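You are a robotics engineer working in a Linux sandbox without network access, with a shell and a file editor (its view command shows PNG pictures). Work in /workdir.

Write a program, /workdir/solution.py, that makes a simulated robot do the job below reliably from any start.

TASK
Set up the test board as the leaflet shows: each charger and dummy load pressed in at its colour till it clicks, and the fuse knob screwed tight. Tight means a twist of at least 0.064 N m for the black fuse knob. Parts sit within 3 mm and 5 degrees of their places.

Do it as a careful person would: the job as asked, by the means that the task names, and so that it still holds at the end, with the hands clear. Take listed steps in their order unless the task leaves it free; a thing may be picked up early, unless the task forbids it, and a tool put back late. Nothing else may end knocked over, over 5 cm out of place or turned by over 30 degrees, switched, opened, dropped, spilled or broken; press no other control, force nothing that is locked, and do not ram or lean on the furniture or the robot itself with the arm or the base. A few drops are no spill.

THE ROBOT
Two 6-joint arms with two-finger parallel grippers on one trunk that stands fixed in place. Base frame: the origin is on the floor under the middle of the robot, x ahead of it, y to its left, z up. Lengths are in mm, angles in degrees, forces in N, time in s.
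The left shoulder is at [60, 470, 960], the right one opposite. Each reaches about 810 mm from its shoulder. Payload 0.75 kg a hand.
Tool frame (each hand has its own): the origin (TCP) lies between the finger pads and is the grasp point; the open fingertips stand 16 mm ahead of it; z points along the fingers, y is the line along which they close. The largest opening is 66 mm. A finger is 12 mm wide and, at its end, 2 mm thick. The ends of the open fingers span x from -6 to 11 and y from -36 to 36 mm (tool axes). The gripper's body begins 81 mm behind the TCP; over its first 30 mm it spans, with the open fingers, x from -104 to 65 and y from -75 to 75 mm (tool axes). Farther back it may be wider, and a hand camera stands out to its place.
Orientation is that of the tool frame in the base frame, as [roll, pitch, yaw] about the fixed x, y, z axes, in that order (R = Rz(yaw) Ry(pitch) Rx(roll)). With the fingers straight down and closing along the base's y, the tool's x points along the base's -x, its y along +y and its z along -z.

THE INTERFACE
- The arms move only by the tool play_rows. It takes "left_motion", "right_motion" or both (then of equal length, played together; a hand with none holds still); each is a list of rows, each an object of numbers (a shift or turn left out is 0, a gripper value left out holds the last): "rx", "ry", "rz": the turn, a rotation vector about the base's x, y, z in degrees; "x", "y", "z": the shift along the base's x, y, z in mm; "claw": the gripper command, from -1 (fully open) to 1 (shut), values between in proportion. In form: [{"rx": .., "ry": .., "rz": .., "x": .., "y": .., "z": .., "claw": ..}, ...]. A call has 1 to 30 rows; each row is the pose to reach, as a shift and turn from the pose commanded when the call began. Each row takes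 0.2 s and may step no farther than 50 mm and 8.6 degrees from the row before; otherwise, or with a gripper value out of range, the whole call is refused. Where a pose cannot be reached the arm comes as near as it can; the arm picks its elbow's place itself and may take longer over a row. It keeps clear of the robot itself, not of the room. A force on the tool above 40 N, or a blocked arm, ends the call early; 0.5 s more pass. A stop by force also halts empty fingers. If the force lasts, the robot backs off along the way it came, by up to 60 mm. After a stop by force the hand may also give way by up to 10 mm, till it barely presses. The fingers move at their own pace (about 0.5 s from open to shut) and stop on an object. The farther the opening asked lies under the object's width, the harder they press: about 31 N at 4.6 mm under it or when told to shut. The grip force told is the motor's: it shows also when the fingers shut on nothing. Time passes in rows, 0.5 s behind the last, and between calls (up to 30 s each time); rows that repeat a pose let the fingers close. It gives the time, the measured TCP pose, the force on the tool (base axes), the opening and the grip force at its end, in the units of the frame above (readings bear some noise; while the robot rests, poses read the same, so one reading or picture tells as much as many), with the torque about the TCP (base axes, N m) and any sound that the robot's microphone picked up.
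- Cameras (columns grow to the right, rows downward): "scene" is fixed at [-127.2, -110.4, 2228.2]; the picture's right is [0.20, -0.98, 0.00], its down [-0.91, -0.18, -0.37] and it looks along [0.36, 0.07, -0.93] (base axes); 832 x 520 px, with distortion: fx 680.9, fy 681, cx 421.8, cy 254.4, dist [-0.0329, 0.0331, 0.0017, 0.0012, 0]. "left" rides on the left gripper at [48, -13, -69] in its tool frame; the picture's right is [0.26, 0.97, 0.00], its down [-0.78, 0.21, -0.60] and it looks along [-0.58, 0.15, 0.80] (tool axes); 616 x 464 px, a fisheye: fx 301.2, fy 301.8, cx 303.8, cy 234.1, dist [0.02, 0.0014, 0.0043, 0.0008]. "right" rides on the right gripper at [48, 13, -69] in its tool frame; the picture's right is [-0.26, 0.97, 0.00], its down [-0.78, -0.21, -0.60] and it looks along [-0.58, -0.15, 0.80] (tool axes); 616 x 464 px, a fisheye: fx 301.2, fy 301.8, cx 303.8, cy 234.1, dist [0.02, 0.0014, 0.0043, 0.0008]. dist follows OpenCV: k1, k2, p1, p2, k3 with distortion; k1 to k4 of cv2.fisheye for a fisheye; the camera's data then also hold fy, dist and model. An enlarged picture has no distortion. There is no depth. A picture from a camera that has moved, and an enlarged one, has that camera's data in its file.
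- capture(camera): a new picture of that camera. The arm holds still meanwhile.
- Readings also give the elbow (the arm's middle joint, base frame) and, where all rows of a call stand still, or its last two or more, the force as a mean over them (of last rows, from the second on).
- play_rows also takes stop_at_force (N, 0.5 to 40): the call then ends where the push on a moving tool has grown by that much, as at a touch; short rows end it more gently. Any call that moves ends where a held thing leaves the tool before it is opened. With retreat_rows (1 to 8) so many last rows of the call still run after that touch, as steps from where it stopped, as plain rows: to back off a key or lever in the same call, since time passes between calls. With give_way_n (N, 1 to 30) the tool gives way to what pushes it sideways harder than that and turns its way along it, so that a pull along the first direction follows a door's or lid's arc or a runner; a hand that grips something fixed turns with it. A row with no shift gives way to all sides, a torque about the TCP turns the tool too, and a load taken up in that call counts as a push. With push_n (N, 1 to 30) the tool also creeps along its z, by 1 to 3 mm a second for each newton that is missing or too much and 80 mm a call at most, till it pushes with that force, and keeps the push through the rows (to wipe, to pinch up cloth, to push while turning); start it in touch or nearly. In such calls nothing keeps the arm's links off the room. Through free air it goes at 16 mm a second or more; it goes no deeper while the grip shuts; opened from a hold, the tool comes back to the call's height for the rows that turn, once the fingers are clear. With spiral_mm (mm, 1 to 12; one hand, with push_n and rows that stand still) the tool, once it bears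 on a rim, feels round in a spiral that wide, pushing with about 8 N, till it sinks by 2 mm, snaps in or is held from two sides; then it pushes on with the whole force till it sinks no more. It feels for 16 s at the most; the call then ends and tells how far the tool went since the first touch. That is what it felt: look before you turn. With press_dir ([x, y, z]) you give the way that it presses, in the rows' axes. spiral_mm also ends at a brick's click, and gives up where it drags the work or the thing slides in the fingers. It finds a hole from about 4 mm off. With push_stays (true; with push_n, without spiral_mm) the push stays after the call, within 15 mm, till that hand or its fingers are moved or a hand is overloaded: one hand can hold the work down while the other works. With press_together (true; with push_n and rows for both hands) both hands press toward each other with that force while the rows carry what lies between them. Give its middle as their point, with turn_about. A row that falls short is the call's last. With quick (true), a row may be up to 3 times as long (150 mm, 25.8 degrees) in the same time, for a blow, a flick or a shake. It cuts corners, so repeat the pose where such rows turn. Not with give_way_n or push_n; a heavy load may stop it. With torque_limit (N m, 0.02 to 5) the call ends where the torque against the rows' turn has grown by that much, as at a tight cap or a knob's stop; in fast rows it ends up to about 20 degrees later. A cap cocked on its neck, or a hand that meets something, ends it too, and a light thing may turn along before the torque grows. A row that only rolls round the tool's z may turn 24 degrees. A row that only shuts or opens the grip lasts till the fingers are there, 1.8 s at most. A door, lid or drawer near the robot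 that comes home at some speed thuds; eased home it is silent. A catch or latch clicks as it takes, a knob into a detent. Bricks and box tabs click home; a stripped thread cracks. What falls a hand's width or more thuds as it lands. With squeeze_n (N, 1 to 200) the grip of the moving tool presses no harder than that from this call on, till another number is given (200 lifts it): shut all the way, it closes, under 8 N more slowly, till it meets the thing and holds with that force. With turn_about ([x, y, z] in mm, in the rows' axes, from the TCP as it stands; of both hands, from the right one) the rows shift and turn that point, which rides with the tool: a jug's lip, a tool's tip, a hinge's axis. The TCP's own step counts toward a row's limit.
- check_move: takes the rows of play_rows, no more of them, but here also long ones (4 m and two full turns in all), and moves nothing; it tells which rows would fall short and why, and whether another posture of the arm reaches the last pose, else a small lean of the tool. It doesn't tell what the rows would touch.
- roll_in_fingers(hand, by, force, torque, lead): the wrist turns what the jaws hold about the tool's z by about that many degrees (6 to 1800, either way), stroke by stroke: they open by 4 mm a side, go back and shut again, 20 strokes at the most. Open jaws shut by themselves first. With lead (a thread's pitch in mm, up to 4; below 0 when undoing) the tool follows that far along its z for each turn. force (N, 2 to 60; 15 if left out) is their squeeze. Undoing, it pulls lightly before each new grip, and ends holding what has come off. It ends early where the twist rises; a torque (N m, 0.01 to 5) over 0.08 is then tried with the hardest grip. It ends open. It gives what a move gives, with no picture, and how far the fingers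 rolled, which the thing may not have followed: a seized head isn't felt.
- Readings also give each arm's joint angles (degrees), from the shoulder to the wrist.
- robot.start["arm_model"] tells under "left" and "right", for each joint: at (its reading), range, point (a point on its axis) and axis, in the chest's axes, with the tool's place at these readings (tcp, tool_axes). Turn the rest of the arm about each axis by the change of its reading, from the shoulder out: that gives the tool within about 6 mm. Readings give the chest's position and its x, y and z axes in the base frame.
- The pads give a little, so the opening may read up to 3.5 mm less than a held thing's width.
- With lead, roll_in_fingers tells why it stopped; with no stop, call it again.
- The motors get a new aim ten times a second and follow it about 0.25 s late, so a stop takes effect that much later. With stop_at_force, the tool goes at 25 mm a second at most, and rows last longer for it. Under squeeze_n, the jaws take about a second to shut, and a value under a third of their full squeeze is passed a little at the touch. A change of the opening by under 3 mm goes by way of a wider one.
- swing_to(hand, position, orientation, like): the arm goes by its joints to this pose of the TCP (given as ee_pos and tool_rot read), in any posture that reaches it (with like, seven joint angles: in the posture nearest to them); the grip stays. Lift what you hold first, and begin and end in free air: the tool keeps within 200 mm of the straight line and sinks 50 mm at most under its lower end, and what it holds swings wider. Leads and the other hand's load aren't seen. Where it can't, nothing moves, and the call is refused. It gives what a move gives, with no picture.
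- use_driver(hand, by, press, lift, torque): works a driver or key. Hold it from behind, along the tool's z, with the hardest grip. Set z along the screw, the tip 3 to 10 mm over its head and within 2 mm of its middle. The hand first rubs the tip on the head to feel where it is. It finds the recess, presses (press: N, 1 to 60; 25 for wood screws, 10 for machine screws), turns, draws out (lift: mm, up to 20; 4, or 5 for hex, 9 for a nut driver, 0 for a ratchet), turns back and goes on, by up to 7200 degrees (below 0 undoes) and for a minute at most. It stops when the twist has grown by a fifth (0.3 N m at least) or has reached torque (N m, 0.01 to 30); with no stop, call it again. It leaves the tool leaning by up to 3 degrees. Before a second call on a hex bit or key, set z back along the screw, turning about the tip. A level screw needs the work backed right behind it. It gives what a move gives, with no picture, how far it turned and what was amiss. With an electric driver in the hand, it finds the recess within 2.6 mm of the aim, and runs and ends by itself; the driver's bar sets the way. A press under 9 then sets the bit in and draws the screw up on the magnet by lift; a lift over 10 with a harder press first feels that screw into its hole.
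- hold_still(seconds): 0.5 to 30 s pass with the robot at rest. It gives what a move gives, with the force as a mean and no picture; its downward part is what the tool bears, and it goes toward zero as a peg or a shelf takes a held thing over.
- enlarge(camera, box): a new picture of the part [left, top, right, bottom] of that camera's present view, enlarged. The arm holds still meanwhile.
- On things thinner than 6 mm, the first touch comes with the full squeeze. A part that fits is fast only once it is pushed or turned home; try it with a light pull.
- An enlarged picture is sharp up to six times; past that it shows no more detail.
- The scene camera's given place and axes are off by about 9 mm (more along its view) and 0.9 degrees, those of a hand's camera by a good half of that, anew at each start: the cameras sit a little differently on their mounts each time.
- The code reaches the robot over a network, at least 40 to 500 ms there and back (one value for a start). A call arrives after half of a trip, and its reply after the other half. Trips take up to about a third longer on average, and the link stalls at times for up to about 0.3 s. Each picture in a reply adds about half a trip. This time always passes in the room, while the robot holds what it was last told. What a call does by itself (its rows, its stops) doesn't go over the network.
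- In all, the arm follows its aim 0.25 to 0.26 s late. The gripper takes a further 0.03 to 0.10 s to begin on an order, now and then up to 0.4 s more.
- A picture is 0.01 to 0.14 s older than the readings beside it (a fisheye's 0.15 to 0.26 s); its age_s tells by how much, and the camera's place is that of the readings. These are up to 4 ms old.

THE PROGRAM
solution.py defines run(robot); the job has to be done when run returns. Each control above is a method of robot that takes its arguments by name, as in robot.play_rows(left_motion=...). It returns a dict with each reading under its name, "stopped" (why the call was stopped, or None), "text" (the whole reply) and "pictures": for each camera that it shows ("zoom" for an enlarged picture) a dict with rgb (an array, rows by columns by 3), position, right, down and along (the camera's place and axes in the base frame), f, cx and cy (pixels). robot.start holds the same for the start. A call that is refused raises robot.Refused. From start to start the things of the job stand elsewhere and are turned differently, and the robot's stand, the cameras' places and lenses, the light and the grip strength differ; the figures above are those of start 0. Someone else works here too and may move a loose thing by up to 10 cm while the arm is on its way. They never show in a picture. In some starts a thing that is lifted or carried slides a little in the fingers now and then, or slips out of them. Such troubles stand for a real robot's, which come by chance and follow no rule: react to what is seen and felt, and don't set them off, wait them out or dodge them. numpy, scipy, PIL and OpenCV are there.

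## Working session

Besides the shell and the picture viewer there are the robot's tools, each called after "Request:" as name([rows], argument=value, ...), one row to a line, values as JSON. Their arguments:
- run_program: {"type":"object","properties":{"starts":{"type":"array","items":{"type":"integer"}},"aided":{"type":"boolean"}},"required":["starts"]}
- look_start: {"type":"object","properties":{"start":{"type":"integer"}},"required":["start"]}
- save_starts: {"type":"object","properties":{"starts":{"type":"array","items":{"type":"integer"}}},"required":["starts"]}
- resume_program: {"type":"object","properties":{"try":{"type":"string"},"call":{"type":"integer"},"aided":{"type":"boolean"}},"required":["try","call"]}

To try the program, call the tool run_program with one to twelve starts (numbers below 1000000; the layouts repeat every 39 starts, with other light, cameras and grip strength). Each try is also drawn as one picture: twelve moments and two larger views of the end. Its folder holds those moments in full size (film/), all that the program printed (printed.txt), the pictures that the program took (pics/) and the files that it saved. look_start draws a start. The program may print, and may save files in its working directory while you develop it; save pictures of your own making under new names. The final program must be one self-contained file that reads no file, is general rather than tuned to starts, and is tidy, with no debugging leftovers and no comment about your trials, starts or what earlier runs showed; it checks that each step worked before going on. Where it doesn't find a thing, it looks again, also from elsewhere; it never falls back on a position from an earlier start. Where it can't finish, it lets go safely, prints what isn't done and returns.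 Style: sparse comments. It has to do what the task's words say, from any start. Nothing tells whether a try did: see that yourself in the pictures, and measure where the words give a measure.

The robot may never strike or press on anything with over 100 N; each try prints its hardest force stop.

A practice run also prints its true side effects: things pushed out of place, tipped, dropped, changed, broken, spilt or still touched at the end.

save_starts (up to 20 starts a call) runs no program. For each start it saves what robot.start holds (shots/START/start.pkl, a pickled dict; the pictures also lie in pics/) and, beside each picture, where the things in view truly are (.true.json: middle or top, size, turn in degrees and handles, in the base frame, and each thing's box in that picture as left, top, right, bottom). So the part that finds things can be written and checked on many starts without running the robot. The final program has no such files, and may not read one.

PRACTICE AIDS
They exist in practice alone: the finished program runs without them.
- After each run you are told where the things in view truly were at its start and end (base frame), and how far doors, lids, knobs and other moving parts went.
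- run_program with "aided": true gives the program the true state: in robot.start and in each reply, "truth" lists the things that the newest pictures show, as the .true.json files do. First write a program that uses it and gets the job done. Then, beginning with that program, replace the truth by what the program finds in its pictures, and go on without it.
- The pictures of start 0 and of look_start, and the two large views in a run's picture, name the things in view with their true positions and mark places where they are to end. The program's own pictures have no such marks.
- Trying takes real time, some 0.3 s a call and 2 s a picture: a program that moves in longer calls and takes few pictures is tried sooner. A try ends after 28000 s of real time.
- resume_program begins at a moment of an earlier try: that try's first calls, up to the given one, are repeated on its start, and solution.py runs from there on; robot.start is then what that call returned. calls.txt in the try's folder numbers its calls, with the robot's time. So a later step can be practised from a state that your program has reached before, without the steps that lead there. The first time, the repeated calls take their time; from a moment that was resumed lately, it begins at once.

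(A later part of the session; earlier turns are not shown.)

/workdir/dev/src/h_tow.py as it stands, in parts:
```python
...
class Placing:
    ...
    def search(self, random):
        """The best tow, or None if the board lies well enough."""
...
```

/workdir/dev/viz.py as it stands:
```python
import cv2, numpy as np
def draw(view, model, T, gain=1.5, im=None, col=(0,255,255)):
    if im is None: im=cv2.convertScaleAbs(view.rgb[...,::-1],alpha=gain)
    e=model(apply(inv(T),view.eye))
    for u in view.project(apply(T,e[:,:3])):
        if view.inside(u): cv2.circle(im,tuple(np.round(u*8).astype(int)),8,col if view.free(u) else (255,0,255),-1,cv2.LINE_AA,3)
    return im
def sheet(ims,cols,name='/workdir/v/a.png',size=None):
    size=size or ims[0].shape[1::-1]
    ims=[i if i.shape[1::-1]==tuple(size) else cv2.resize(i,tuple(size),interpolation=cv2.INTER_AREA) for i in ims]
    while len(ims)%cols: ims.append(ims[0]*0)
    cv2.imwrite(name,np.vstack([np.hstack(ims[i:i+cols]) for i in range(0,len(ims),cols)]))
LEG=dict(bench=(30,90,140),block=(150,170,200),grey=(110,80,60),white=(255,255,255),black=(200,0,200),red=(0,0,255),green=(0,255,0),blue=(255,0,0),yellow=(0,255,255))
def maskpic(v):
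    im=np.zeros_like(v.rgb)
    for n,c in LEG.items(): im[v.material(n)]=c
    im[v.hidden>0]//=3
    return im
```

View /workdir/runs/035_start143/film.png

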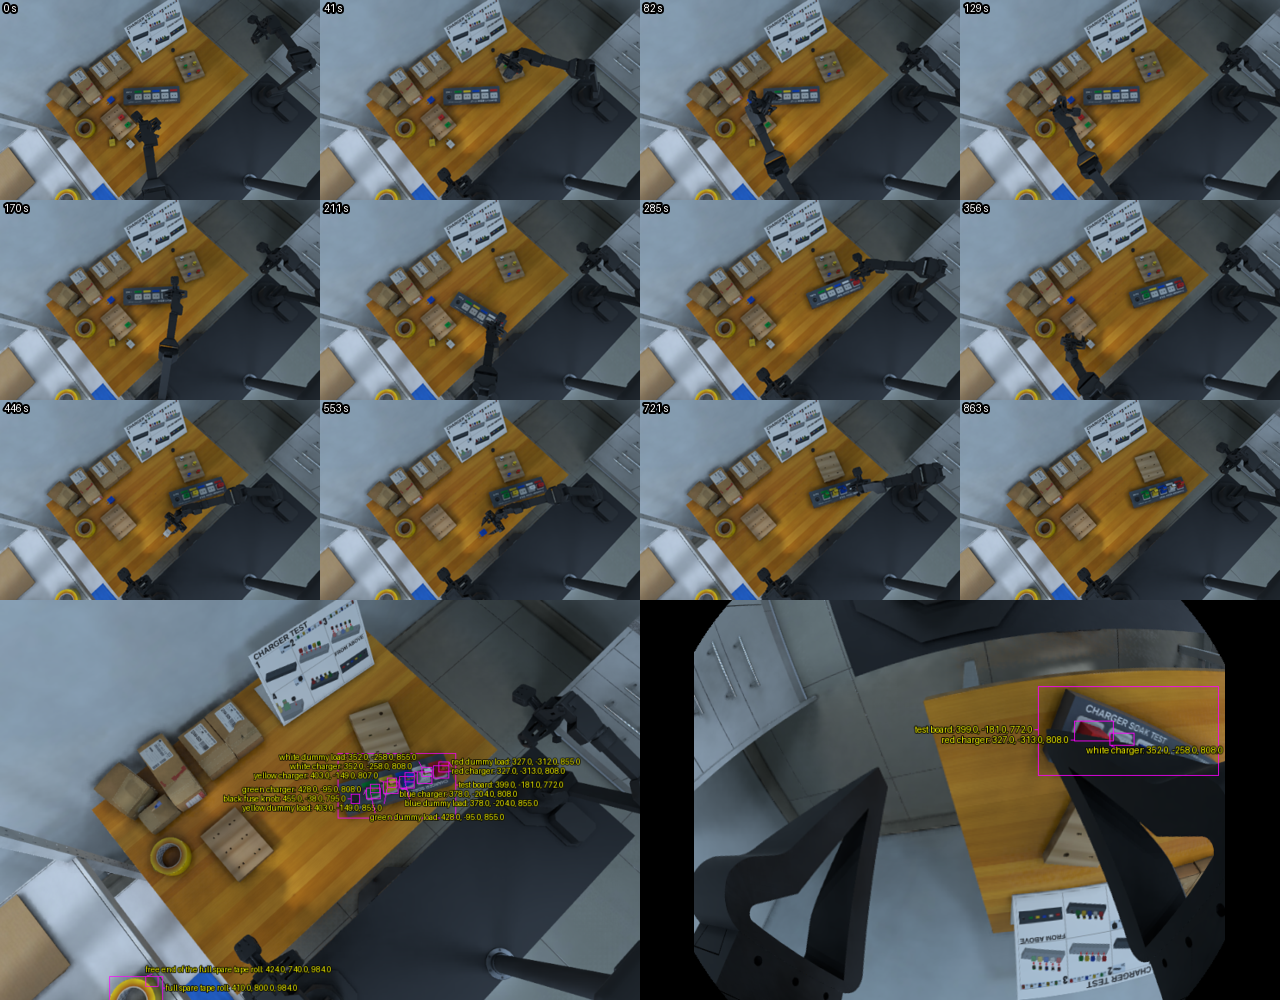

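```bash
cd /workdir; cat runs/035_start143/trace.txt | cut -c1-170
```

```text
98 --- advance wall 158 cpu 48
150 refined red charger True (3.47 0.14)
158 gripped red charger left 0.80 34.80 (36 36) [-19.99 38.04 84.57 16.41 33.51 -29.69]
158 plan 24 9.74 False
163 held red charger 0.88 126 [ 0.66 0.01 -0.23] [ 0.05 -0.11 -0.19]
163 seat 1.00 177 [-0.15 0.5 0.17] [-0.02 0.03 0.09]
168 hover 0.73 [-0.01 0.44 3.13] [-52.76 58.01 37.24 7.81 60.08 -14.84]
170 in [-0.42 -0.76 -2.86]
171 down 8 [ 0.26 -0.3 -6.43]
172 down 19.00 [ 0.55 0. -16.02]
175 SOUND ['heard: snap']
175 pressed 13 True
175 home True [ 0.79 -0.39 -20.45]
180 --- advance wall 245 cpu 55
180 cost now 167.26
180 tow 107.78 red charger left 15 [486.82 -40.6 795. ] [318.98 85.62 795. ] -0.91
190 gripped red charger left 1.00 35.00 [np.float64(36.0)] [-53.05 57.48 43.07 8.96 53.84 -16.05]
192 haul [583.29 71.73 48.45] [ 2.51 -0.69 -0. ] [-0. -0. -3.] [-2.57 -1. 0.85 -1.12 0.94 0.43] 35.00
195 haul [562.8 82.44 41.32] [ 1.3 -0.14 -0. ] [ 0.8 -0.7 -3. ] [-3.57 -0.93 0.8 -1.52 1.32 0.3 ] 35.00
197 haul [541. 91.73 34.74] [-0.08 1. -0. ] [ 1.15 -0.95 -3. ] [-4.33 -1.01 1.28 -1.63 1.44 -0.03] 35.30
200 haul [516.97 100.94 28.38] [ 0.35 0.78 -0. ] [ 1. -0.62 -3. ] [-4.52 -0.85 1.5 -1.12 1.48 -0.47] 35.40
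203 haul [490.48 110.76 22.21] [ 0.91 -0.23 -0. ] [ 1. -0.41 -3. ] [-4.34 -0.57 1.56 -1.71 1.59 0.2 ] 35.40
206 haul [464.96 120.29 16.91] [ 0.45 -0.6 -0. ] [ 1.24 -0.57 -3. ] [-4.15 -0.36 1.52 -1.89 2.05 0.76] 35.50
210 pressed 18 True
215 expected [464.96 120.29 16.91]
218 found [468.42 118.51 16.2 ]
218 cost now 103.04
218 tow 70.24 red charger right 28 [321.59 86.26 795. ] [ 360.76 -316.51 795. ] -0.91
236 gripped red charger right 0.86 35.00 [np.float64(36.0)] [ 57.61 48.07 61.33 22.99 54.79 124.2 ]
238 haul [465.17 111.5 18.13] [ 0.98 2. -0. ] [-0. -0. -3.] [ 0.63 -0.16 1.16 -0.65 2.48 0.2 ] 35.00
241 haul [461.9 89.12 24.59] [ 2.46 -1.24 -0. ] [ 0.42 0.93 -3. ] [-1.61 -0.42 1.35 -1.17 2.18 -0.12] 35.00
244 haul [458.89 66.33 30.75] [ 2.36 -2. -0. ] [ 0.76 0.73 -3. ] [-2.31 -0.57 1.8 -1.56 1.79 -0.2 ] 35.00
246 haul [456.71 41.1 37.18] [ 0.23 0.36 -0. ] [ 1.03 0.25 -3. ] [-2.66 -0.38 1.62 -1.98 1.81 0.11] 35.00
249 haul [451.29 13.95 42.82] [ 1.39 -0.64 -0. ] [ 1.12 0.4 -3. ] [-3.21 -0.25 1.53 -2.27 1.99 0.13] 35.20
252 haul [447.18 -13.89 48.22] [ 0.24 -1.19 -0. ] [ 1.4 0.32 -3. ] [-3.88 -0.41 1.76 -2.38 1.65 -0.14] 35.50
255 haul [441.7 -44.6 53.18] [ 0.34 -0.17 -0. ] [ 1.35 -0.05 -3. ] [-4.14 -0.31 1.48 -2.82 1.57 0.33] 35.70
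258 haul [436.49 -76.65 57.72] [ 0.31 -0.3 -0. ] [ 1.43 -0.08 -3. ] [-4.6 -0.43 1.47 -2.96 1.15 0.27] 35.80
260 haul [ 431.98 -108.16 61.69] [ 0.43 -2.41 -0. ] [ 1.5 -0.15 -3. ] [-5.01 -0.45 1.15 -3.73 1.24 0.46] 35.80
263 haul [ 428.58 -141.3 65.55] [-1.01 -1.53 -0. ] [ 1.47 -0.87 -3. ] [-5.26 -0.46 1. -3.89 1.2 0.13] 36.20
266 haul [ 424.87 -175.82 68.89] [-0.98 -1.43 -0. ] [ 1.04 -1.4 -3. ] [-5.45 -0.47 0.85 -4.18 1.01 0.4 ] 35.90
271 pressed 18 True
275 expected [ 424.87 -175.82 68.89]
278 found [ 418.19 -169.57 70.68]
278 cost now 61.98
278 tow 16.90 red charger right 4 [ 359.14 -307.82 795. ] [ 325.13 -312.99 795. ] -1.00
293 gripped red charger right 1.00 35.10 [np.float64(36.0)] [ 27.23 12.36 120.91 1.69 46.06 48.97]
295 haul [ 416.37 -164.36 69.46] [-1.42 1.36 -0. ] [-0. -0. -3.] [ 5.16 -0.75 -0.7 2.85 -0.95 1. ] 35.00
298 haul [ 395.3 -181.08 65.61] [ 0.87 0.58 -0. ] [-0.44 0.39 -3. ] [-0.49 0.23 2.57 -0.3 2.19 -0.03] 35.60
303 pressed 18 True
307 expected [ 395.3 -181.08 65.61]
310 found [ 396.94 -179.24 65.55]
310 cost now 11.78
320 refined green charger True (3.20 0.99)
327 gripped green charger left 0.90 35.10 (36 36) [ -27.07 27.42 119.12 123.82 20.09 -142.27]
327 plan 48 7.40 False
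333 held green charger 0.86 123 [-0.47 0.25 -0.05] [-0.1 -0.02 -0.09]
333 seat 1.00 193 [-1.76 -1.86 -0.04] [-0.15 0.14 0.07]
336 hover 0.69 [0.8 0.45 2.97] [-67.37 50.74 61.02 51.71 38.07 -73.39]
338 in [ 0.06 0.1 -2.6 ]
339 down 8 [ 0.5 0.39 -6.43]
341 down 19.00 [ 0.45 1.62 -13.73]
343 SOUND ['heard: snap']
343 pressed 13 True
343 home True [ 0.56 0.55 -19.94]
348 --- advance wall 618 cpu 69
348 cost now 11.78
358 refined yellow charger True (1.54 0.83)
366 gripped yellow charger left 0.56 35.70 (36 36) [ 9.27 29.94 117.82 -73.85 21.92 -67.72]
366 plan 55 6.55 False
379 held yellow charger 0.91 98 [ 3.84 -0.18 0.5 ] [ 0.62 0.24 -0.32]
379 seat 0.99 199 [-3.64 -1.39 -3.07] [-0. 0.27 -0.34]
383 hover 0.60 [1.09 0.98 5.1 ] [-73.23 60.65 45.3 59.74 44.57 -79.79]
384 in [-0.55 0.48 -0.22]
386 down 8 [-0.68 0.89 -3.98]
388 down 19.00 [ 0.2 2.43 -9.65]
390 SOUND ['heard: snap']
390 pressed 13 True
390 home True [ 0.18 2.21 -17.02]
395 --- advance wall 712 cpu 73
401 refined white charger True (1.84 0.72)
409 gripped white charger left 0.98 34.70 (36 36) [-14.09 27.16 111.54 3.26 39.73 -17.2 ]
409 plan 90 22.58 True
416 held white charger 0.91 139 [-2.61 1.29 -0.23] [-0.03 0.11 0.84]
423 --- advance wall 748 cpu 75
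436 refined white charger True (1.75 0.53)
443 gripped white charger right 0.65 35.20 (36 36) [ 58.75 61.45 53.79 43.66 35.57 116.28]
443 plan 48 7.53 False
455 held white charger 0.86 124 [1.89 0.01 0.1 ] [0.19 0.24 0.2 ]
455 seat 1.00 143 [ 0.8 -1.8 -1.32] [ 0.12 -0.18 -0.03]
460 hover 0.90 [ 1.82 -2.18 4.81] [ 17.66 34.45 92.73 32.55 90.6 -145.59]
462 in [-0.39 0.44 -3.55]
463 down 8 [-0.3 0.63 -6.63]
465 down 19.00 [ -0.39 0.68 -14.26]
467 SOUND ['heard: snap']
467 pressed 13 True
467 home True [ -0.15 0.57 -19.26]
471 --- advance wall 802 cpu 78
471 cost now 6.85
487 refined blue charger True (2.05 0.46)
498 TROUBLE the fingers did not get down around the blue charger
502 --- advance wall 828 cpu 81
514 refined blue charger True (1.85 0.69)
522 gripped blue charger left 0.86 43.00 (44 44) [-18.6 66.86 41.11 23.97 31.2 -32.08]
522 plan 90 15.96 True
529 held blue charger 0.89 127 [ 0.57 0.87 -0.79] [-0.11 0.63 -0.01]
537 --- advance wall 865 cpu 85
553 refined blue charger True (1.57 2.00)
561 gripped blue charger right 0.65 35.40 (36 36) [ 59.18 60.13 60.11 55.83 21.05 113.69]
561 plan 41 7.12 False
569 held blue charger 0.83 133 [ 2.19 -1.48 -0.39] [ 1.57 1.19 -1.71]
569 seat 1.00 93 [-2.85 0.88 -0.14] [ 0.1 0.37 -0.05]
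573 hover 0.71 [-1.74 0.56 4.85] [ 59.96 19.09 115.25 -52.91 53.75 124.07]
575 in [ 0.35 0.55 -2.35]
576 down 8 [-0.21 0.13 -7.06]
577 down 19.00 [ -0.11 1.31 -14.61]
580 SOUND ['heard: snap']
580 pressed 13 True
580 home True [ 0.73 1.23 -20.16]
584 --- advance wall 916 cpu 89
584 cost now 2.85
589 refined red load True (2.22 1.31)
596 gripped red load right 0.42 21.20 (22 22) [22.16 36.06 85.5 1.56 57.49 45.93]
596 plan 0 11.15 False
601 held red load 0.97 128 [-0.15 0.15 -0.53] [-0.53 0.24 0.53]
601 seat 0.87 118 [-1.03 -0.51 0.96] [ 0.17 -0.15 0.19]
606 hover 0.83 [ 0.83 -1.01 3.94] [ 29.63 1.12 124.52 1.2 53.44 55.92]
607 in [-0.46 0.54 -1.79]
609 down 6.50 [ 0.31 -0.16 -6.23]
610 SOUND ['heard: snap']
610 pressed 9 True
610 home True [ 0.44 -0.19 -7.24]
615 --- advance wall 949 cpu 92
619 refined blue load True (2.73 0.98)
626 gripped blue load right 0.77 20.90 (22 22) [27.25 44.91 68.56 1.8 65.27 50.92]
626 plan 0 11.19 False
631 held blue load 0.96 127 [0.33 0.14 0.25] [-0.12 -0.07 0.22]
631 seat 0.85 115 [-0.37 -0.32 -0.24] [ 0.22 -0.22 -0.34]
638 hover 0.44 [-1.25 0.48 4.82] [ 39.02 17.72 100.58 1.67 60.37 65.82]
640 in [ 0.13 -0.34 -2.82]
641 down 6.50 [-0.32 -0.02 -5.85]
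643 SOUND ['heard: snap']
643 pressed 9 True
643 home True [-0.04 0.01 -6.95]
647 --- advance wall 988 cpu 95
650 refined yellow load True (1.17 1.95)
655 gripped yellow load right 0.73 21.00 (22 22) [16.97 44.76 68.85 1.72 65.14 40.97]
655 plan 0 11.13 False
660 held yellow load 0.94 124 [-0.1 0.2 0.36] [ 0.02 -0.34 0.21]
660 seat 0.87 118 [-0.62 -1.29 0.69] [ 0.36 -0.29 0.12]
662 hover 0.44 [ 1.17 -0.54 5.45] [42.06 26.71 85.66 1.69 66.08 68.81]
664 in [ 0.07 0.17 -3.21]
665 SOUND ['heard: snap']
665 down 6.50 [ 0.82 -0.01 -6.85]
667 pressed 9 True
667 home True [ 0.93 -0.16 -7.16]
671 --- advance wall 1023 cpu 96
676 refined green load True (2.68 1.60)
682 gripped green load right 0.97 13.00 (14 14) [ 19.57 48.99 61.56 11.82 60.88 -51.1 ]
682 plan 12 10.98 False
686 held green load 0.82 99 [ 0.28 0.13 -0.6 ] [-0.77 -0.44 0.44]
686 seat 0.89 136 [-0.18 -0.88 -0.47] [ 0.23 -0.47 -0.13]
689 hover 0.81 [-0.84 -0.06 3.4 ] [ 44.03 30.54 80.59 5.46 56.27 -21.53]
691 in [ 0.08 -0.33 -1.67]
692 down 6.50 [-0.16 -0.2 -5.49]
694 SOUND ['heard: snap']
694 pressed 9 True
694 home True [-0.13 -0.19 -6.6 ]
699 --- advance wall 1063 cpu 98
703 refined white load True (1.27 0.51)
710 gripped white load right 0.89 21.20 (22 22) [ 23.72 53.19 55.24 -18.66 55.04 56.84]
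710 plan 24 10.53 False
716 held white load 0.90 120 [0.81 0.3 0.43] [-0.05 -0.09 0.23]
716 seat 0.85 110 [-1.77 0.7 0.32] [-0.71 -0.62 0.17]
721 hover 0.46 [-1.31 0.35 4.09] [ 48.73 5.8 121.73 -29.68 49.37 95.04]
722 in [ 0.77 -0.12 -2.2 ]
723 down 6.50 [ 0.26 -0.24 -5.94]
725 SOUND ['heard: snap']
725 pressed 9 True
725 home True [ 0.02 0.42 -7.01]
730 --- advance wall 1108 cpu 99
730 cost now 1.51
733 refined black knob True (2.39 0.81)
743 gripped black knob right 1.13 24.50 (26 26) [16.33 61.68 48.84 -5.59 27.56 11.37]
743 plan 41 7.40 False
750 held black knob 0.58 75 [ 1.19 0.34 -0.67] [ 0.88 0.66 -0.79]
750 seat 1.00 82 [-2.18 -0.22 -0.5 ] [ 0.07 0.38 -0.06]
758 hover 1.34 [-1.6 -0.41 3.65] [ 60.97 51.69 58.7 -42.19 70.51 103.47]
760 in [-1.85 -1.51 0.17]
761 down 8 [-0.96 -1.6 -6.03]
762 hover 0.81 [-1.32 0.33 -7.19] [ 61. 52.36 59.78 -43.04 69.05 105.25]
764 in [ -0.23 0.11 -13.43]
764 down 15.00 [ -0.51 0.75 -15.43]
766 pressed 4 False
766 home False [ -0.48 0.8 -15.49]
776 knob 0.80 78 [-0.45 -0.89 3.2 ] 42 right
787 stroke 42 24.80 0.15 0.38 [-0.88 -0.82 -0.23]
790 stroke 84 24.80 0.11 0.47 [0.2 1.49 3.54]
793 stroke 126 24.80 0.09 0.50 [ 0.08 1.3 -0.56]
796 stroke 168 24.90 0.13 0.41 [-0.11 0.7 -1.35]
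800 stroke 210 24.90 0.12 0.40 [-0.69 -0.51 -1.82]
803 stroke 252 24.80 0.11 0.67 [-0.5 -0.01 -1.55]
806 stroke 294 24.80 0.11 0.46 [-0.3 -0.01 -1.24]
809 stroke 336 24.90 0.11 0.43 [-0.8 -0.32 -2.13]
812 stroke 378 24.90 0.12 0.34 [-0.71 -0.01 -2.64]
816 stroke 420 24.80 0.14 0.34 [-0.99 -0.61 -1.83]
819 stroke 462 24.80 0.12 0.46 [-0.9 -0.51 -2.14]
822 stroke 504 24.90 0.12 0.71 [-0.69 -0.92 -0.73]
825 stroke 546 24.90 0.11 0.48 [-0.4 -0.31 -1.64]
829 stroke 588 25.10 0.15 0.56 [-0.9 -0.41 -2.54]
832 stroke 630 25.10 0.11 0.44 [-0.5 0.09 -1.24]
835 stroke 672 24.80 0.15 0.32 [-0.5 0.28 -0.94]
838 stroke 714 24.80 0.27 0.81 [-0.3 0.29 -0.84]
841 stroke 744 24.80 0.24 0.82 [-0.69 -0.31 -0.23]
844 stroke 774 24.80 0.25 0.58 [-0.88 -0.72 -0.11]
848 stroke 804 24.80 0.25 0.61 [-0.88 -0.81 -0.42]
851 stroke 834 24.80 0.25 0.43 [-0.68 -0.51 0.07]
859 shows green load 0.72 86 [ 0.67 -0.01 -0.08]
859 shows yellow load 0.93 100 [ 0.8 0.37 -0.05]
859 shows blue load 0.97 100 [0.58 0.03 0.09]
859 shows white load 0.96 104 [ 0.49 -0.34 0.07]
859 shows red load 0.91 109 [ 0.53 -0.65 -0.22]
859 shows green charger 0.92 112 [ 0.46 0.33 -0.07]
859 shows yellow charger 0.94 119 [0.23 0.09 0.06]
859 shows blue charger 0.98 98 [ 0.38 -0.07 -0.14]
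859 shows white charger 0.80 101 [ 0.82 -0.5 0.16]
859 shows red charger 0.84 106 [ 0.2 -0.21 0.01]
```

Request:
run_program(starts=[164,185,194])

```text
start 164: the program ran to its end; ended at 1509 s after 636 calls; force stops 0; side effects: none; picture: runs/036_start164/film.png
truly, at the start (base frame, mm): test board middle [414.0, 78.0, 772.0], turned -28.0 degrees; red charger middle [460.0, 267.0, 762.0], turned 154.0 degrees; red dummy load middle [341.0, -231.0, 792.0], turned -94.0 degrees; white charger middle [394.0, 434.0, 788.0], turned -90.0 degrees; white dummy load middle [477.0, -172.0, 792.0], turned -94.0 degrees; blue charger middle [601.0, 362.0, 762.0], turned 23.0 degrees; blue dummy load middle [345.0, -163.0, 792.0], turned -94.0 degrees; yellow charger middle [374.0, 541.0, 762.0], turned 42.0 degrees; yellow dummy load middle [407.0, -236.0, 792.0], turned -94.0 degrees; green charger middle [394.0, 366.0, 788.0], turned -90.0 degrees; green dummy load middle [411.0, -168.0, 792.0], turned -94.0 degrees; black fuse knob middle [586.0, -128.0, 769.0], turned 18.0 degrees; load block middle [409.0, -202.0, 763.0], turned -94.0 degrees; charger block middle [460.0, 400.0, 763.0], turned -90.0 degrees
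truly, at the end (base frame, mm): test board middle [386.0, 57.0, 772.0], turned 28.0 degrees; red charger middle [248.0, -4.0, 808.0], turned -152.0 degrees; red dummy load middle [248.0, -4.0, 855.0], turned -152.0 degrees; white charger middle [301.0, 24.0, 808.0], turned 28.0 degrees; white dummy load middle [302.0, 24.0, 855.0], turned -152.0 degrees; blue charger middle [355.0, 52.0, 808.0], turned 28.0 degrees; blue dummy load middle [355.0, 52.0, 855.0], turned 28.0 degrees; yellow charger middle [408.0, 80.0, 808.0], turned -152.0 degrees; yellow dummy load middle [408.0, 80.0, 855.0], turned 28.0 degrees; green charger middle [461.0, 108.0, 808.0], turned -152.0 degrees; green dummy load middle [461.0, 108.0, 855.0], turned -153.0 degrees; black fuse knob middle [303.0, 228.0, 763.0], turned -18.0 degrees; free end of the full spare tape roll middle [274.0, 789.0, 984.0], turned to 0.0 degrees (shut -10.0, open 178.0); full spare tape roll middle [260.0, 850.0, 984.0], turned -90.0 degrees; charger block middle [460.0, 400.0, 763.0], turned -90.0 degrees; twelve volt two amp adapter box lid middle [50.0, 864.0, 1008.0], turned to -0.0 degrees (shut 0.0, open 170.0)
truly, parts that move: free end of the full spare tape roll turns from -10 (shut) to 178 (open) degrees: 0 at the start, 0 to 0 on the way, 0 at the end; twelve volt two amp adapter box lid turns from 0 (shut) to 170 (open) degrees: -0 at the start, -0 to -0 on the way, -0 at the end; gashed adapter box lid turns from 0 (shut) to 170 (open) degrees: -0 at the start, -0 to -0 on the way, -0 at the end; flat adapter box lid turns from 0 (shut) to 170 (open) degrees: -0 at the start, -0 to -0 on the way, -0 at the end; small flat box lid turns from 0 (shut) to 170 (open) degrees: -0 at the start, -0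 to -0 on the way, -0 at the end; long box lid turns from 0 (shut) to 170 (open) degrees: -0 at the start, -0 to -0 on the way, -0 at the end
Trying again: the yellow charger is no longer where it was
Trying again: the yellow charger did not find its hole
Trying again: the yellow charger did not find its hole
Trying again: there is no way to mount the black knob
Trying again: the black knob was not found
Trying again: the black knob was not found
Trying again: the black knob was not found
Trying again: the black knob was not found
Trying again: the black knob was not found
Trying again: the black knob was not found
Trying again: the black knob was not found
Not done: the black knob is not mounted, the knob is not tight

start 185: the program ran to its end; ended at 1366 s after 675 calls; force stops 0; side effects: none; picture: runs/036_start185/film.png
truly, at the start (base frame, mm): test board middle [503.0, 35.0, 772.0], turned -136.0 degrees; red charger middle [510.0, 266.0, 788.0], turned -90.0 degrees; red dummy load middle [416.0, -310.0, 792.0], turned -109.0 degrees; white charger middle [423.0, 423.0, 762.0], turned -30.0 degrees; white dummy load middle [563.0, -288.0, 792.0], turned -109.0 degrees; blue charger middle [607.0, 417.0, 762.0], turned -10.0 degrees; blue dummy load middle [438.0, -246.0, 792.0], turned -109.0 degrees; yellow charger middle [499.0, 420.0, 762.0], turned -98.0 degrees; yellow dummy load middle [479.0, -331.0, 792.0], turned -109.0 degrees; green charger middle [444.0, 266.0, 788.0], turned -90.0 degrees; green dummy load middle [501.0, -267.0, 792.0], turned -109.0 degrees; black fuse knob middle [542.0, -352.0, 775.0], turned -109.0 degrees; load block middle [490.0, -299.0, 763.0], turned -109.0 degrees; charger block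 middle [510.0, 300.0, 763.0], turned -90.0 degrees
truly, at the end (base frame, mm): test board middle [415.0, -17.0, 772.0], turned -156.0 degrees; red charger middle [557.0, 36.0, 808.0], turned -156.0 degrees; red dummy load middle [558.0, 36.0, 855.0], turned 24.0 degrees; white charger middle [501.0, 11.0, 808.0], turned 24.0 degrees; white dummy load middle [501.0, 11.0, 855.0], turned -155.0 degrees; blue charger middle [447.0, -14.0, 808.0], turned 24.0 degrees; blue dummy load middle [447.0, -14.0, 855.0], turned 25.0 degrees; yellow charger middle [392.0, -38.0, 808.0], turned 24.0 degrees; yellow dummy load middle [392.0, -38.0, 855.0], turned -156.0 degrees; green charger middle [337.0, -63.0, 808.0], turned -156.0 degrees; green dummy load middle [337.0, -63.0, 855.0], turned -156.0 degrees; black fuse knob middle [280.0, -89.0, 795.0], turned -171.0 degrees; free end of the full spare tape roll middle [324.0, 690.0, 984.0], turned to 0.0 degrees (shut -10.0, open 178.0); full spare tape roll middle [310.0, 750.0, 984.0], turned -90.0 degrees; twelve volt two amp adapter box middle [100.0, 760.0, 984.0], turned -87.0 degrees; load block middle [490.0, -299.0, 763.0], turned -109.0 degrees
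truly, parts that move: free end of the full spare tape roll turns from -10 (shut) to 178 (open) degrees: 0 at the start, 0 to 0 on the way, 0 at the end; long box lid turns from 0 (shut) to 170 (open) degrees: -0 at the start, -0 to -0 on the way, -0 at the end; flat adapter box lid turns from 0 (shut) to 170 (open) degrees: -0 at the start, -0 to -0 on the way, -0 at the end; small flat box lid turns from 0 (shut) to 170 (open) degrees: -0 at the start, -0 to -0 on the way, -0 at the end; gashed adapter box lid turns from 0 (shut) to 170 (open) degrees: -0 at the start, -0 to -0 on the way, -0 at the end; twelve volt two amp adapter box lid turns from 0 (shut) to 170 (open) degrees: -0 at the start, -0 to -0 on the way, -0 at the end; free end of the packing tape roll turns from -10 (shut) to 178 (open) degrees: 0 at the start, 0 to 0 on the way, 0 at the end
Trying again: the green charger did not find its hole
Trying again: the red load did not find its hole
The red charger has left its seat.
Trying again: the red charger was not found
Trying again: the red charger was not found
Trying again: the red charger was not found
Trying again: the red charger was not found
Trying again: the red charger was not found
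Trying again: the red charger was not found
Trying again: the red charger was not found
Trying again: the red charger was not found
Not done: the red charger is not mounted

start 194: the program ran to its end; ended at 1398 s after 646 calls; force stops 0; side effects: none; picture: runs/036_start194/film.png
truly, at the start (base frame, mm): test board middle [502.0, 76.0, 772.0], turned 159.0 degrees; red charger middle [560.0, 266.0, 788.0], turned -90.0 degrees; red dummy load middle [507.0, -383.0, 792.0], turned -55.0 degrees; white charger middle [495.0, 424.0, 762.0], turned 22.0 degrees; white dummy load middle [577.0, -252.0, 792.0], turned -55.0 degrees; blue charger middle [716.0, 308.0, 762.0], turned 60.0 degrees; blue dummy load middle [469.0, -327.0, 792.0], turned -55.0 degrees; yellow charger middle [570.0, 398.0, 762.0], turned -104.0 degrees; yellow dummy load middle [561.0, -345.0, 792.0], turned -55.0 degrees; green charger middle [494.0, 266.0, 788.0], turned -90.0 degrees; green dummy load middle [523.0, -289.0, 792.0], turned -55.0 degrees; black fuse knob middle [710.0, -252.0, 763.0], turned 53.0 degrees; load block middle [542.0, -317.0, 763.0], turned -55.0 degrees; charger block middle [560.0, 300.0, 763.0], turned -90.0 degrees
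truly, at the end (base frame, mm): test board middle [419.0, 103.0, 772.0], turned 159.0 degrees; red charger middle [555.0, 40.0, 808.0], turned -21.0 degrees; red dummy load middle [556.0, 40.0, 855.0], turned -20.0 degrees; white charger middle [500.0, 61.0, 808.0], turned 159.0 degrees; white dummy load middle [500.0, 61.0, 855.0], turned -21.0 degrees; blue charger middle [444.0, 83.0, 808.0], turned -21.0 degrees; blue dummy load middle [444.0, 83.0, 855.0], turned -21.0 degrees; yellow charger middle [387.0, 104.0, 808.0], turned -21.0 degrees; yellow dummy load middle [388.0, 104.0, 855.0], turned -20.0 degrees; green charger middle [331.0, 125.0, 808.0], turned -21.0 degrees; green dummy load middle [331.0, 126.0, 855.0], turned -21.0 degrees; black fuse knob middle [272.0, 148.0, 795.0], turned -75.0 degrees; free end of the full spare tape roll middle [374.0, 689.0, 984.0], turned to 0.0 degrees (shut -10.0, open 178.0); full spare tape roll middle [360.0, 750.0, 984.0], turned -90.0 degrees
truly, parts that move: free end of the full spare tape roll turns from -10 (shut) to 178 (open) degrees: 0 at the start, 0 to 0 on the way, 0 at the end; twelve volt two amp adapter box lid turns from 0 (shut) to 170 (open) degrees: -0 at the start, -0 to -0 on the way, -0 at the end; free end of the packing tape roll turns from -10 (shut) to 178 (open) degrees: 0 at the start, 0 to 0 on the way, 0 at the end; small flat box lid turns from 0 (shut) to 170 (open) degrees: -0 at the start, -0 to -0 on the way, -0 at the end; flat adapter box lid turns from 0 (shut) to 170 (open) degrees: -0 at the start, -0 to -0 on the way, -0 at the end; gashed adapter box lid turns from 0 (shut) to 170 (open) degrees: -0 at the start, -0 to -0 on the way, -0 at the end; long box lid turns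 from 0 (shut) to 170 (open) degrees: -0 at the start, -0 to -0 on the way, -0 at the end
Trying again: the white charger is no longer where it was
Trying again: the yellow load did not find its hole
Trying again: the yellow load did not find its hole
Trying again: the black knob was not found
Trying again: the black knob was not found
Trying again: the black knob was not found
Trying again: the black knob was not found
Trying again: the black knob was not found
Trying again: the black knob was not found
The board is set up.
```

```bash
cd /workdir
grep -v "stroke\|haul" runs/036_start164/trace.txt | cut -c1-170
```

```text
119 --- advance wall 152 cpu 35
174 refined green charger True (1.44 1.15)
183 gripped green charger left 0.83 23.00 (24 24) [ -30.17 24.3 111.06 26.02 61. -135.73]
183 plan 24 10.53 False
192 held green charger 0.81 143 [-1.7 -0.69 -0.04] [0.34 0.06 0.34]
192 seat 0.95 99 [ 0.2 0.67 -0.28] [0.07 0.09 0.04]
201 hover 0.96 [-0.49 0.25 3.95] [-47.23 43.31 66.04 12.39 49.24 -25.49]
202 in [ 1.23 -0.59 -1.02]
204 down 8 [ 0.26 0.34 -5.46]
206 down 19.00 [ -0.77 0.26 -13.19]
209 SOUND ['heard: snap']
209 pressed 13 True
209 home True [ 0.21 0.13 -19.54]
215 --- advance wall 243 cpu 43
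215 cost now 115.64
215 tow 39.87 green charger left 9 [501.47 43.9 795. ] [489.04 163.26 795. ] -0.83
234 gripped green charger left 0.77 34.80 [np.float64(36.0)] [-32.97 63. 36.19 -32.85 80.7 -88.89]
249 pressed 18 True
255 expected [398.75 159.17 -2.22]
259 found [400.05 161.68 -5.91]
259 cost now 37.65
266 refined white charger True (2.86 2.54)
275 gripped white charger left 0.47 34.70 (36 36) [ -7.09 15.56 121.08 2.43 44.39 -8.33]
275 plan 0 11.15 False
282 held white charger 0.93 125 [ 1.59 -0.39 0.29] [0.5 0.29 0.45]
282 seat 1.00 206 [-0.42 -0.78 -0.11] [ 0.02 0.07 -0.01]
295 hover 1.39 [-0.66 0.97 4.13] [ -49.23 16.33 109.12 1.61 56.49 -133.95]
296 in [ 0.63 -0.36 -2.34]
298 down 8 [-0.15 0.03 -6.92]
300 down 19.00 [ -0.31 -0.03 -14.8 ]
302 SOUND ['heard: snap']
302 pressed 13 True
302 home True [ -0.17 0.16 -19.47]
308 --- advance wall 347 cpu 49
308 cost now 37.65
308 tow 32.22 white charger left 14 [311.55 180.89 795. ] [309.38 -12.94 795. ] -1.00
326 gripped white charger left 0.32 35.00 [np.float64(36.0)] [-49.98 19.38 109.91 1.57 51.89 45.54]
348 pressed 18 True
354 expected [392.14 32.56 34.42]
357 found [391.96 35. 32.87]
357 cost now 42.33
357 tow 30.76 white charger left 3 [310.94 -5.45 795. ] [307.29 24.33 795. ] -1.00
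371 gripped white charger left 0.99 34.60 [np.float64(36.0)] [-62.59 45.69 62.41 1.07 72.8 -5.61]
381 pressed 18 True
387 expected [390.55 56.67 26.13]
390 found [389.86 56.22 27.48]
390 cost now 25.71
400 refined yellow charger True (0.46 0.36)
412 gripped yellow charger left 0.90 35.00 (36 36) [ 13.66 18.76 127.48 1. 34.63 61.73]
412 plan 90 22.16 True
418 held yellow charger 0.86 128 [-0.75 0.81 3.76] [0.04 4.35 0.19]
429 --- advance wall 483 cpu 63
441 refined yellow charger False (0.00 0.00)
441 TROUBLE the yellow charger is no longer where it was
447 --- advance wall 502 cpu 65
460 refined yellow charger True (1.27 0.91)
468 gripped yellow charger left 0.66 35.50 (36 36) [ -3.06 22.2 135.97 -38.9 50.18 -26.69]
468 plan 55 7.31 False
481 held yellow charger 0.79 122 [6.07 0.15 2.64] [1.08 5.14 0.36]
481 seat 0.97 201 [-0.02 -0. -0.24] [ 0.1 -0.16 0.05]
487 hover 0.40 [-0.32 1.12 4.13] [ -41.71 23.62 121.42 -141.73 30.46 157.09]
489 in [-0.04 0.22 -1.24]
491 down 8 [-0.52 3.44 -1.33]
491 TROUBLE the yellow charger did not find its hole
497 --- advance wall 569 cpu 69
499 held yellow charger 0.91 102 [-0.41 0.17 0.63] [-0.55 -1.22 -0.14]
499 seat 0.99 208 [-0.04 0.18 -0.38] [ 0.11 -0.17 0.04]
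507 hover 1.03 [-0.7 1.99 3.54] [ -41.45 23.51 120.33 -137.34 28.58 153. ]
508 in [ 0.06 0.61 -2.04]
510 down 8 [-0.12 3.81 -1.76]
510 TROUBLE the yellow charger did not find its hole
516 --- advance wall 597 cpu 69
527 held yellow charger 0.94 105 [ 0.05 -0.97 -2.1 ] [-0.53 0.5 0.01]
537 --- advance wall 620 cpu 70
545 refined yellow charger True (0.51 0.79)
554 gripped yellow charger left 1.01 35.60 (36 36) [-28.49 38.86 98.56 -31.63 66.67 -41.4 ]
554 plan 55 7.31 False
567 held yellow charger 0.91 100 [0.64 0.74 1.43] [0.19 0.26 0.18]
567 seat 0.98 223 [-0.04 0.3 -0.2 ] [ 0.1 -0.19 0.03]
574 hover 0.31 [1.01 0.77 4.12] [ -41.93 23.45 118.5 -130.02 24.17 145.73]
576 in [ 0.44 -0.68 -1.89]
578 down 8 [ 0.19 0.17 -5.47]
580 down 19.00 [ -0.57 3.18 -13.64]
582 SOUND ['heard: snap']
582 pressed 13 True
582 home True [ -0.2 1.13 -19.97]
588 --- advance wall 690 cpu 73
599 refined red charger True (0.74 0.67)
606 gripped red charger left 0.79 42.80 (44 44) [-28.08 63.07 46.04 0.45 106.85 -2.45]
606 plan 90 17.28 True
615 held red charger 0.75 83 [ 1.81 -0.06 1.29] [ 0.02 -0.48 0.12]
626 --- advance wall 731 cpu 77
635 refined red charger True (1.16 1.52)
645 gripped red charger left 0.50 23.20 (24 24) [-27.79 45.23 92.97 -13.8 89.97 -14.08]
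645 plan 41 8.16 False
657 held red charger 0.86 155 [-0.12 0.35 2.65] [ 0.56 -3.96 0.21]
657 seat 1.00 94 [ 0.86 -1.27 -0.14] [-0.03 0.04 -0.02]
665 hover 0.48 [ 0.05 -0.91 4.03] [-54.4 41.8 72.96 -36.44 76.1 111.25]
667 in [-0.09 1.3 -3.41]
668 down 8 [-0.51 0.93 -6.81]
671 down 19.00 [ -0.72 1.19 -14.71]
673 SOUND ['heard: snap']
673 pressed 13 True
673 home True [ -0.76 1.32 -20. ]
679 --- advance wall 807 cpu 80
679 cost now 14.08
698 refined blue charger True (0.79 0.41)
710 gripped blue charger left 0.52 34.70 (36 36) [ -12.79 55.44 54.89 1.51 70.43 -125.41]
710 plan 90 20.71 True
726 held blue charger 0.94 144 [-1.49 1.06 0.44] [ 0.03 -0.88 0.04]
736 --- advance wall 884 cpu 85
749 refined blue charger True (1.33 1.30)
758 gripped blue charger left 0.77 35.30 (36 36) [-33.89 28.34 120.88 -55.1 43.77 -49.37]
758 plan 55 6.50 False
769 held blue charger 0.89 99 [0.11 0.17 0.81] [0.19 0.26 0.05]
769 seat 0.98 107 [-0.56 0.34 0.3 ] [ 0.03 -0.01 -0.22]
775 hover 1.04 [0.41 1.66 5.19] [ -50.97 21.14 122.86 -150.53 22.9 159.87]
777 in [ 0.89 0.37 -2.08]
778 down 8 [ 0.04 0.64 -6.5 ]
780 down 19.00 [ -0. 1.65 -14.23]
783 SOUND ['heard: snap']
783 pressed 13 True
783 home True [ -0.31 1.28 -20.19]
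790 --- advance wall 971 cpu 88
790 cost now 10.08
805 refined white load True (1.11 0.36)
814 gripped white load right 0.61 21.00 (22 22) [35.36 42.35 73.98 -0.73 63.8 38.09]
814 plan 0 11.19 False
820 held white load 0.86 113 [-0.8 -0.11 -0.2 ] [-0.06 -0.34 0.31]
820 seat 0.89 105 [-0.83 -0.13 -0.59] [-0.35 -0.26 -0.04]
828 hover 0.89 [0.53 0.34 2.55] [ 63.69 45.23 54.31 -0.19 81.08 124.32]
829 in [-0.46 -0.69 -1.99]
831 SOUND ['heard: snap']
831 down 6.50 [-0.24 -0.1 -6.28]
833 pressed 9 True
833 home True [-0.06 -0.19 -6.28]
839 --- advance wall 1034 cpu 92
842 refined blue load True (2.03 1.31)
852 gripped blue load right 0.45 12.70 (14 14) [ 53.19 38.86 84.51 -13.17 77.63 151.68]
852 plan 24 10.50 False
862 held blue load 0.93 112 [-0.62 -0.2 -0.36] [ 0.59 -0.13 0.7 ]
862 seat 0.89 87 [ 0.01 -0.1 -0.66] [ 0.14 -0.13 0.13]
866 hover 0.62 [-0.49 -0.54 4.69] [ 65.41 40.99 65.09 -17.51 55.35 42.83]
868 in [ 0.52 0.1 -0.33]
870 down 6.50 [-0.28 0.16 -5.21]
872 SOUND ['heard: snap']
872 pressed 9 True
872 home True [-0.8 0.32 -6.23]
878 --- advance wall 1082 cpu 94
882 refined red load True (2.18 2.19)
891 gripped red load right 0.44 12.60 (14 14) [ 40.89 20.38 115.08 -0.29 44.32 -46.5 ]
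891 plan 0 10.31 False
897 held red load 0.73 88 [ 0.17 0.36 -1.28] [-0.15 -0.09 0.07]
897 seat 0.94 121 [-0.82 0.33 -1.31] [0.02 0.05 0.05]
903 hover 0.39 [0.82 0.87 5.04] [67.87 35.29 72.31 -0.62 72.62 38.96]
904 in [-0.34 -0.12 -2.93]
906 SOUND ['heard: snap']
906 down 6.50 [ 0.1 0.04 -6.05]
908 pressed 9 True
908 home True [ 0.12 -0.01 -6.25]
914 --- advance wall 1125 cpu 97
923 refined yellow load True (3.05 3.21)
934 gripped yellow load right 0.10 12.80 (14 14) [ 44.62 42.58 81.01 -22.17 83.76 144.82]
934 plan 34 9.83 False
943 held yellow load 0.94 105 [-0.14 0.47 0.33] [-0.09 0.02 0.24]
943 seat 0.82 51 [-0.52 -0.28 0.08] [-0.24 -0.14 0.07]
949 hover 1.10 [-0.02 0.26 2.2 ] [ 63.63 47.74 56.03 -25.14 50.64 45.9 ]
951 in [-0.2 0.95 -1.11]
953 down 6.50 [-0.26 0.45 -5.48]
955 SOUND ['heard: snap']
955 pressed 9 True
955 home True [-0.68 0.11 -6.58]
961 --- advance wall 1184 cpu 100
967 refined green load True (1.55 0.98)
978 gripped green load right 0.56 12.80 (14 14) [ 25.98 28.28 113.71 69.52 36.94 -118.51]
978 plan 41 7.47 False
987 held green load 0.91 110 [-0.79 0.32 1.34] [-0.29 -0.2 0.01]
987 seat 0.91 96 [-0.37 -0.08 -0.4 ] [-0.28 -0.1 0.06]
991 hover 0.67 [-0.58 -0.61 3.58] [ 61.63 59.76 35.63 -27.98 52.71 43.02]
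993 in [ 0.41 0.76 -4.39]
995 SOUND ['heard: snap']
995 down 6.50 [-0.8 -0.29 -5.75]
997 pressed 9 True
997 home True [-0.73 0.08 -5.84]
1003 --- advance wall 1240 cpu 104
1003 cost now 9.00
1003 TROUBLE there is no way to mount the black knob
1003 --- advance wall 1241 cpu 105
1003 cost now 9.00
1015 refined black knob True (0.59 2.75)
1024 gripped black knob right 0.68 24.40 (26 30) [ 45.06 52.95 71.52 -60.76 42.71 -71.77]
1024 plan 48 13.39 True
1036 held black knob 0.80 75 [ 2.97 -0.42 1.72] [2.42 0.67 2.43]
1047 --- advance wall 1296 cpu 109
1122 TROUBLE the black knob was not found
1122 --- advance wall 1407 cpu 122
1192 TROUBLE the black knob was not found
1192 --- advance wall 1506 cpu 133
1248 TROUBLE the black knob was not found
1248 --- advance wall 1587 cpu 144
1313 TROUBLE the black knob was not found
1313 --- advance wall 1672 cpu 155
1366 TROUBLE the black knob was not found
1366 --- advance wall 1746 cpu 166
1428 TROUBLE the black knob was not found
1428 --- advance wall 1828 cpu 177
1492 TROUBLE the black knob was not found
1501 shows green load 0.86 94 [ 0.21 -0.13 -0.21]
1501 shows yellow load 0.93 100 [ 0.6 0.28 -0.12]
1501 shows blue load 0.93 100 [ 0.38 -1.94 -0.05]
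1501 shows white load 0.92 99 [-0.29 -0.2 -0.15]
1501 shows red load 0.97 99 [-0.49 -0.23 -0.15]
1501 shows green charger 0.93 90 [-0.07 -0.06 -0.05]
1501 shows yellow charger 0.96 121 [-0.07 -0.09 -0.06]
1501 shows blue charger 0.93 93 [-0. -0.21 -0.13]
1501 shows white charger 0.78 98 [ 0.1 -0. 0.12]
1501 shows red charger 0.86 98 [-0.27 -0.17 -0.14]
```

View /workdir/runs/036_start164/film.png

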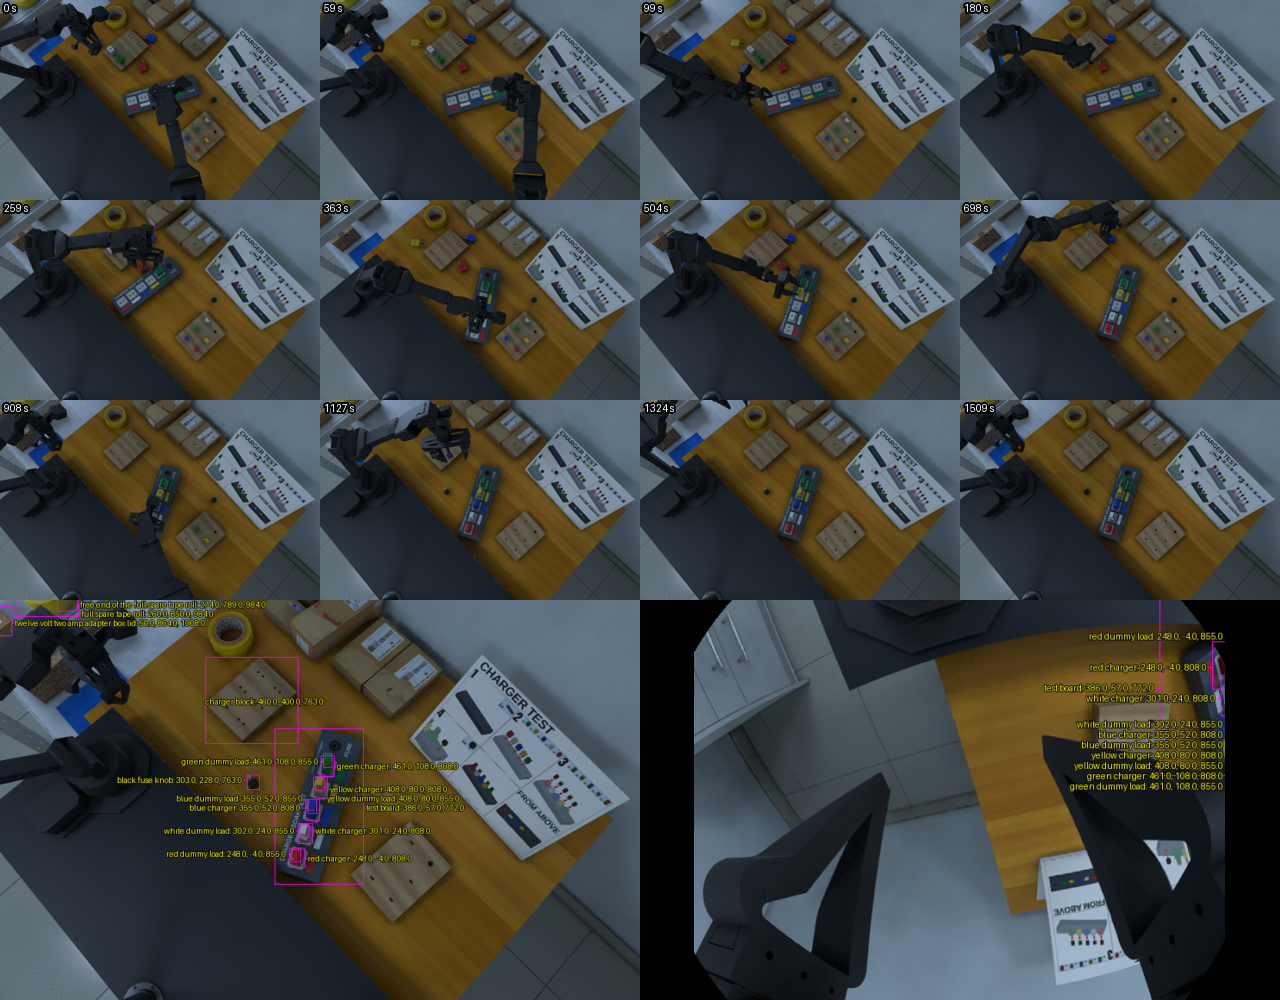

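```bash
cd /workdir; nproc; grep advance runs/036_start185/trace.txt | tail -1;  grep advance runs/036_start194/trace.txt | tail -1; stat -c '%y %n' runs/036_start*/job1??.pkl runs/036_start*/job9?.pkl runs/036_start*/trace.txt; cat dev/picsheet.py; cat dev/t50.py; cat dev/lib.py; python3 dev/picsheet.py runs/036_start164 1036 1047 1050 1052 1054 1056 1058 1060 1064 1068 1072
```

```text
2
1269 --- advance wall 1752 cpu 193
1203 --- advance wall 1556 cpu 170
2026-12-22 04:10:36.485411106 +0000 runs/036_start164/job119.pkl
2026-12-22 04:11:23.721412734 +0000 runs/036_start185/job152.pkl
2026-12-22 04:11:41.181413336 +0000 runs/036_start194/job174.pkl
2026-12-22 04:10:26.293410755 +0000 runs/036_start185/job94.pkl
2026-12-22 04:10:28.289410824 +0000 runs/036_start194/job97.pkl
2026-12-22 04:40:12.061472300 +0000 runs/036_start164/trace.txt
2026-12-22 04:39:12.757470256 +0000 runs/036_start185/trace.txt
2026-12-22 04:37:44.149467202 +0000 runs/036_start194/trace.txt
# picsheet.py RUN t1 t2 ... : the zoom pictures taken nearest to these robot times
import sys,cv2,numpy as np,glob
d=sys.argv[1]; ims=[]
times=[float(l.split()[1]) for l in open(d+'/calls.txt') if 'enlarge' in l]
files=sorted(glob.glob(d+'/pics/*_zoom.png'),key=lambda f:int(f.split('/')[-1].split('_')[0]))
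for n in sys.argv[2:]:
    k=int(np.argmin(np.abs(np.array(times)-float(n))))
    im=cv2.imread(files[k]); s=410/max(im.shape); im=cv2.resize(im,None,fx=s,fy=s,interpolation=cv2.INTER_AREA)
    out=np.zeros((410,410,3),np.uint8); out[:im.shape[0],:im.shape[1]]=im; cv2.putText(out,n,(5,20),0,0.7,(255,0,255),2); ims.append(out)
while len(ims)%3 and len(ims)>3: ims.append(0*ims[0])
cv2.imwrite('/workdir/v/a.png',np.vstack([np.hstack(ims[i:i+3]) for i in range(0,len(ims),3)]))
exec(open('/workdir/dev/lib.py').read())
def trace(*a): print(*a)
src=open('/workdir/dev/x_trace.py').read()
import zlib,io,sys
exec(src[src.index('def load_job'):src.index('_adv=')])
def run_views(d):
    V=pickle.load(open(d+'/views.pkl','rb')); files=sorted(glob.glob(d+'/pics/*_zoom.png'),key=lambda f:int(f.split('/')[-1].split('_')[0]))
    out=[]
    for v,f in zip(V,files):
        T=v['T']; w=View(dict(rgb=cv2.imread(f)[...,::-1],f=v['f'][0],cx=v['centre'][0],cy=v['centre'][1],right=T[:3,0],down=T[:3,1],along=T[:3,2],position=T[:3,3]),white=v['white']); w.info=v; out.append(w)
    return out
if __name__=='__main__' and sys.argv[0].endswith('t50.py'):
    V=run_views('/workdir/runs/030_start82'); ims=[]
    for t in (714,749,782,788):
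        v=min(V,key=lambda v:abs(v.info['t']-t)); i=v.info
        print(i['t'],i['width'],i['held'][:3,3],i['held'][:3,2])
        im=draw(v,LOAD.edges,i['tool']@i['held'])
        ims.append(im)
    sheet(ims,2,size=(616,616))
import glob,pickle,json,time
for _f in sorted(glob.glob('/workdir/dev/src/*.py')): exec(compile(open(_f).read(),_f,'exec'))
exec(open('/workdir/dev/viz.py').read())
np.set_printoptions(precision=2,suppress=True,linewidth=200)
```

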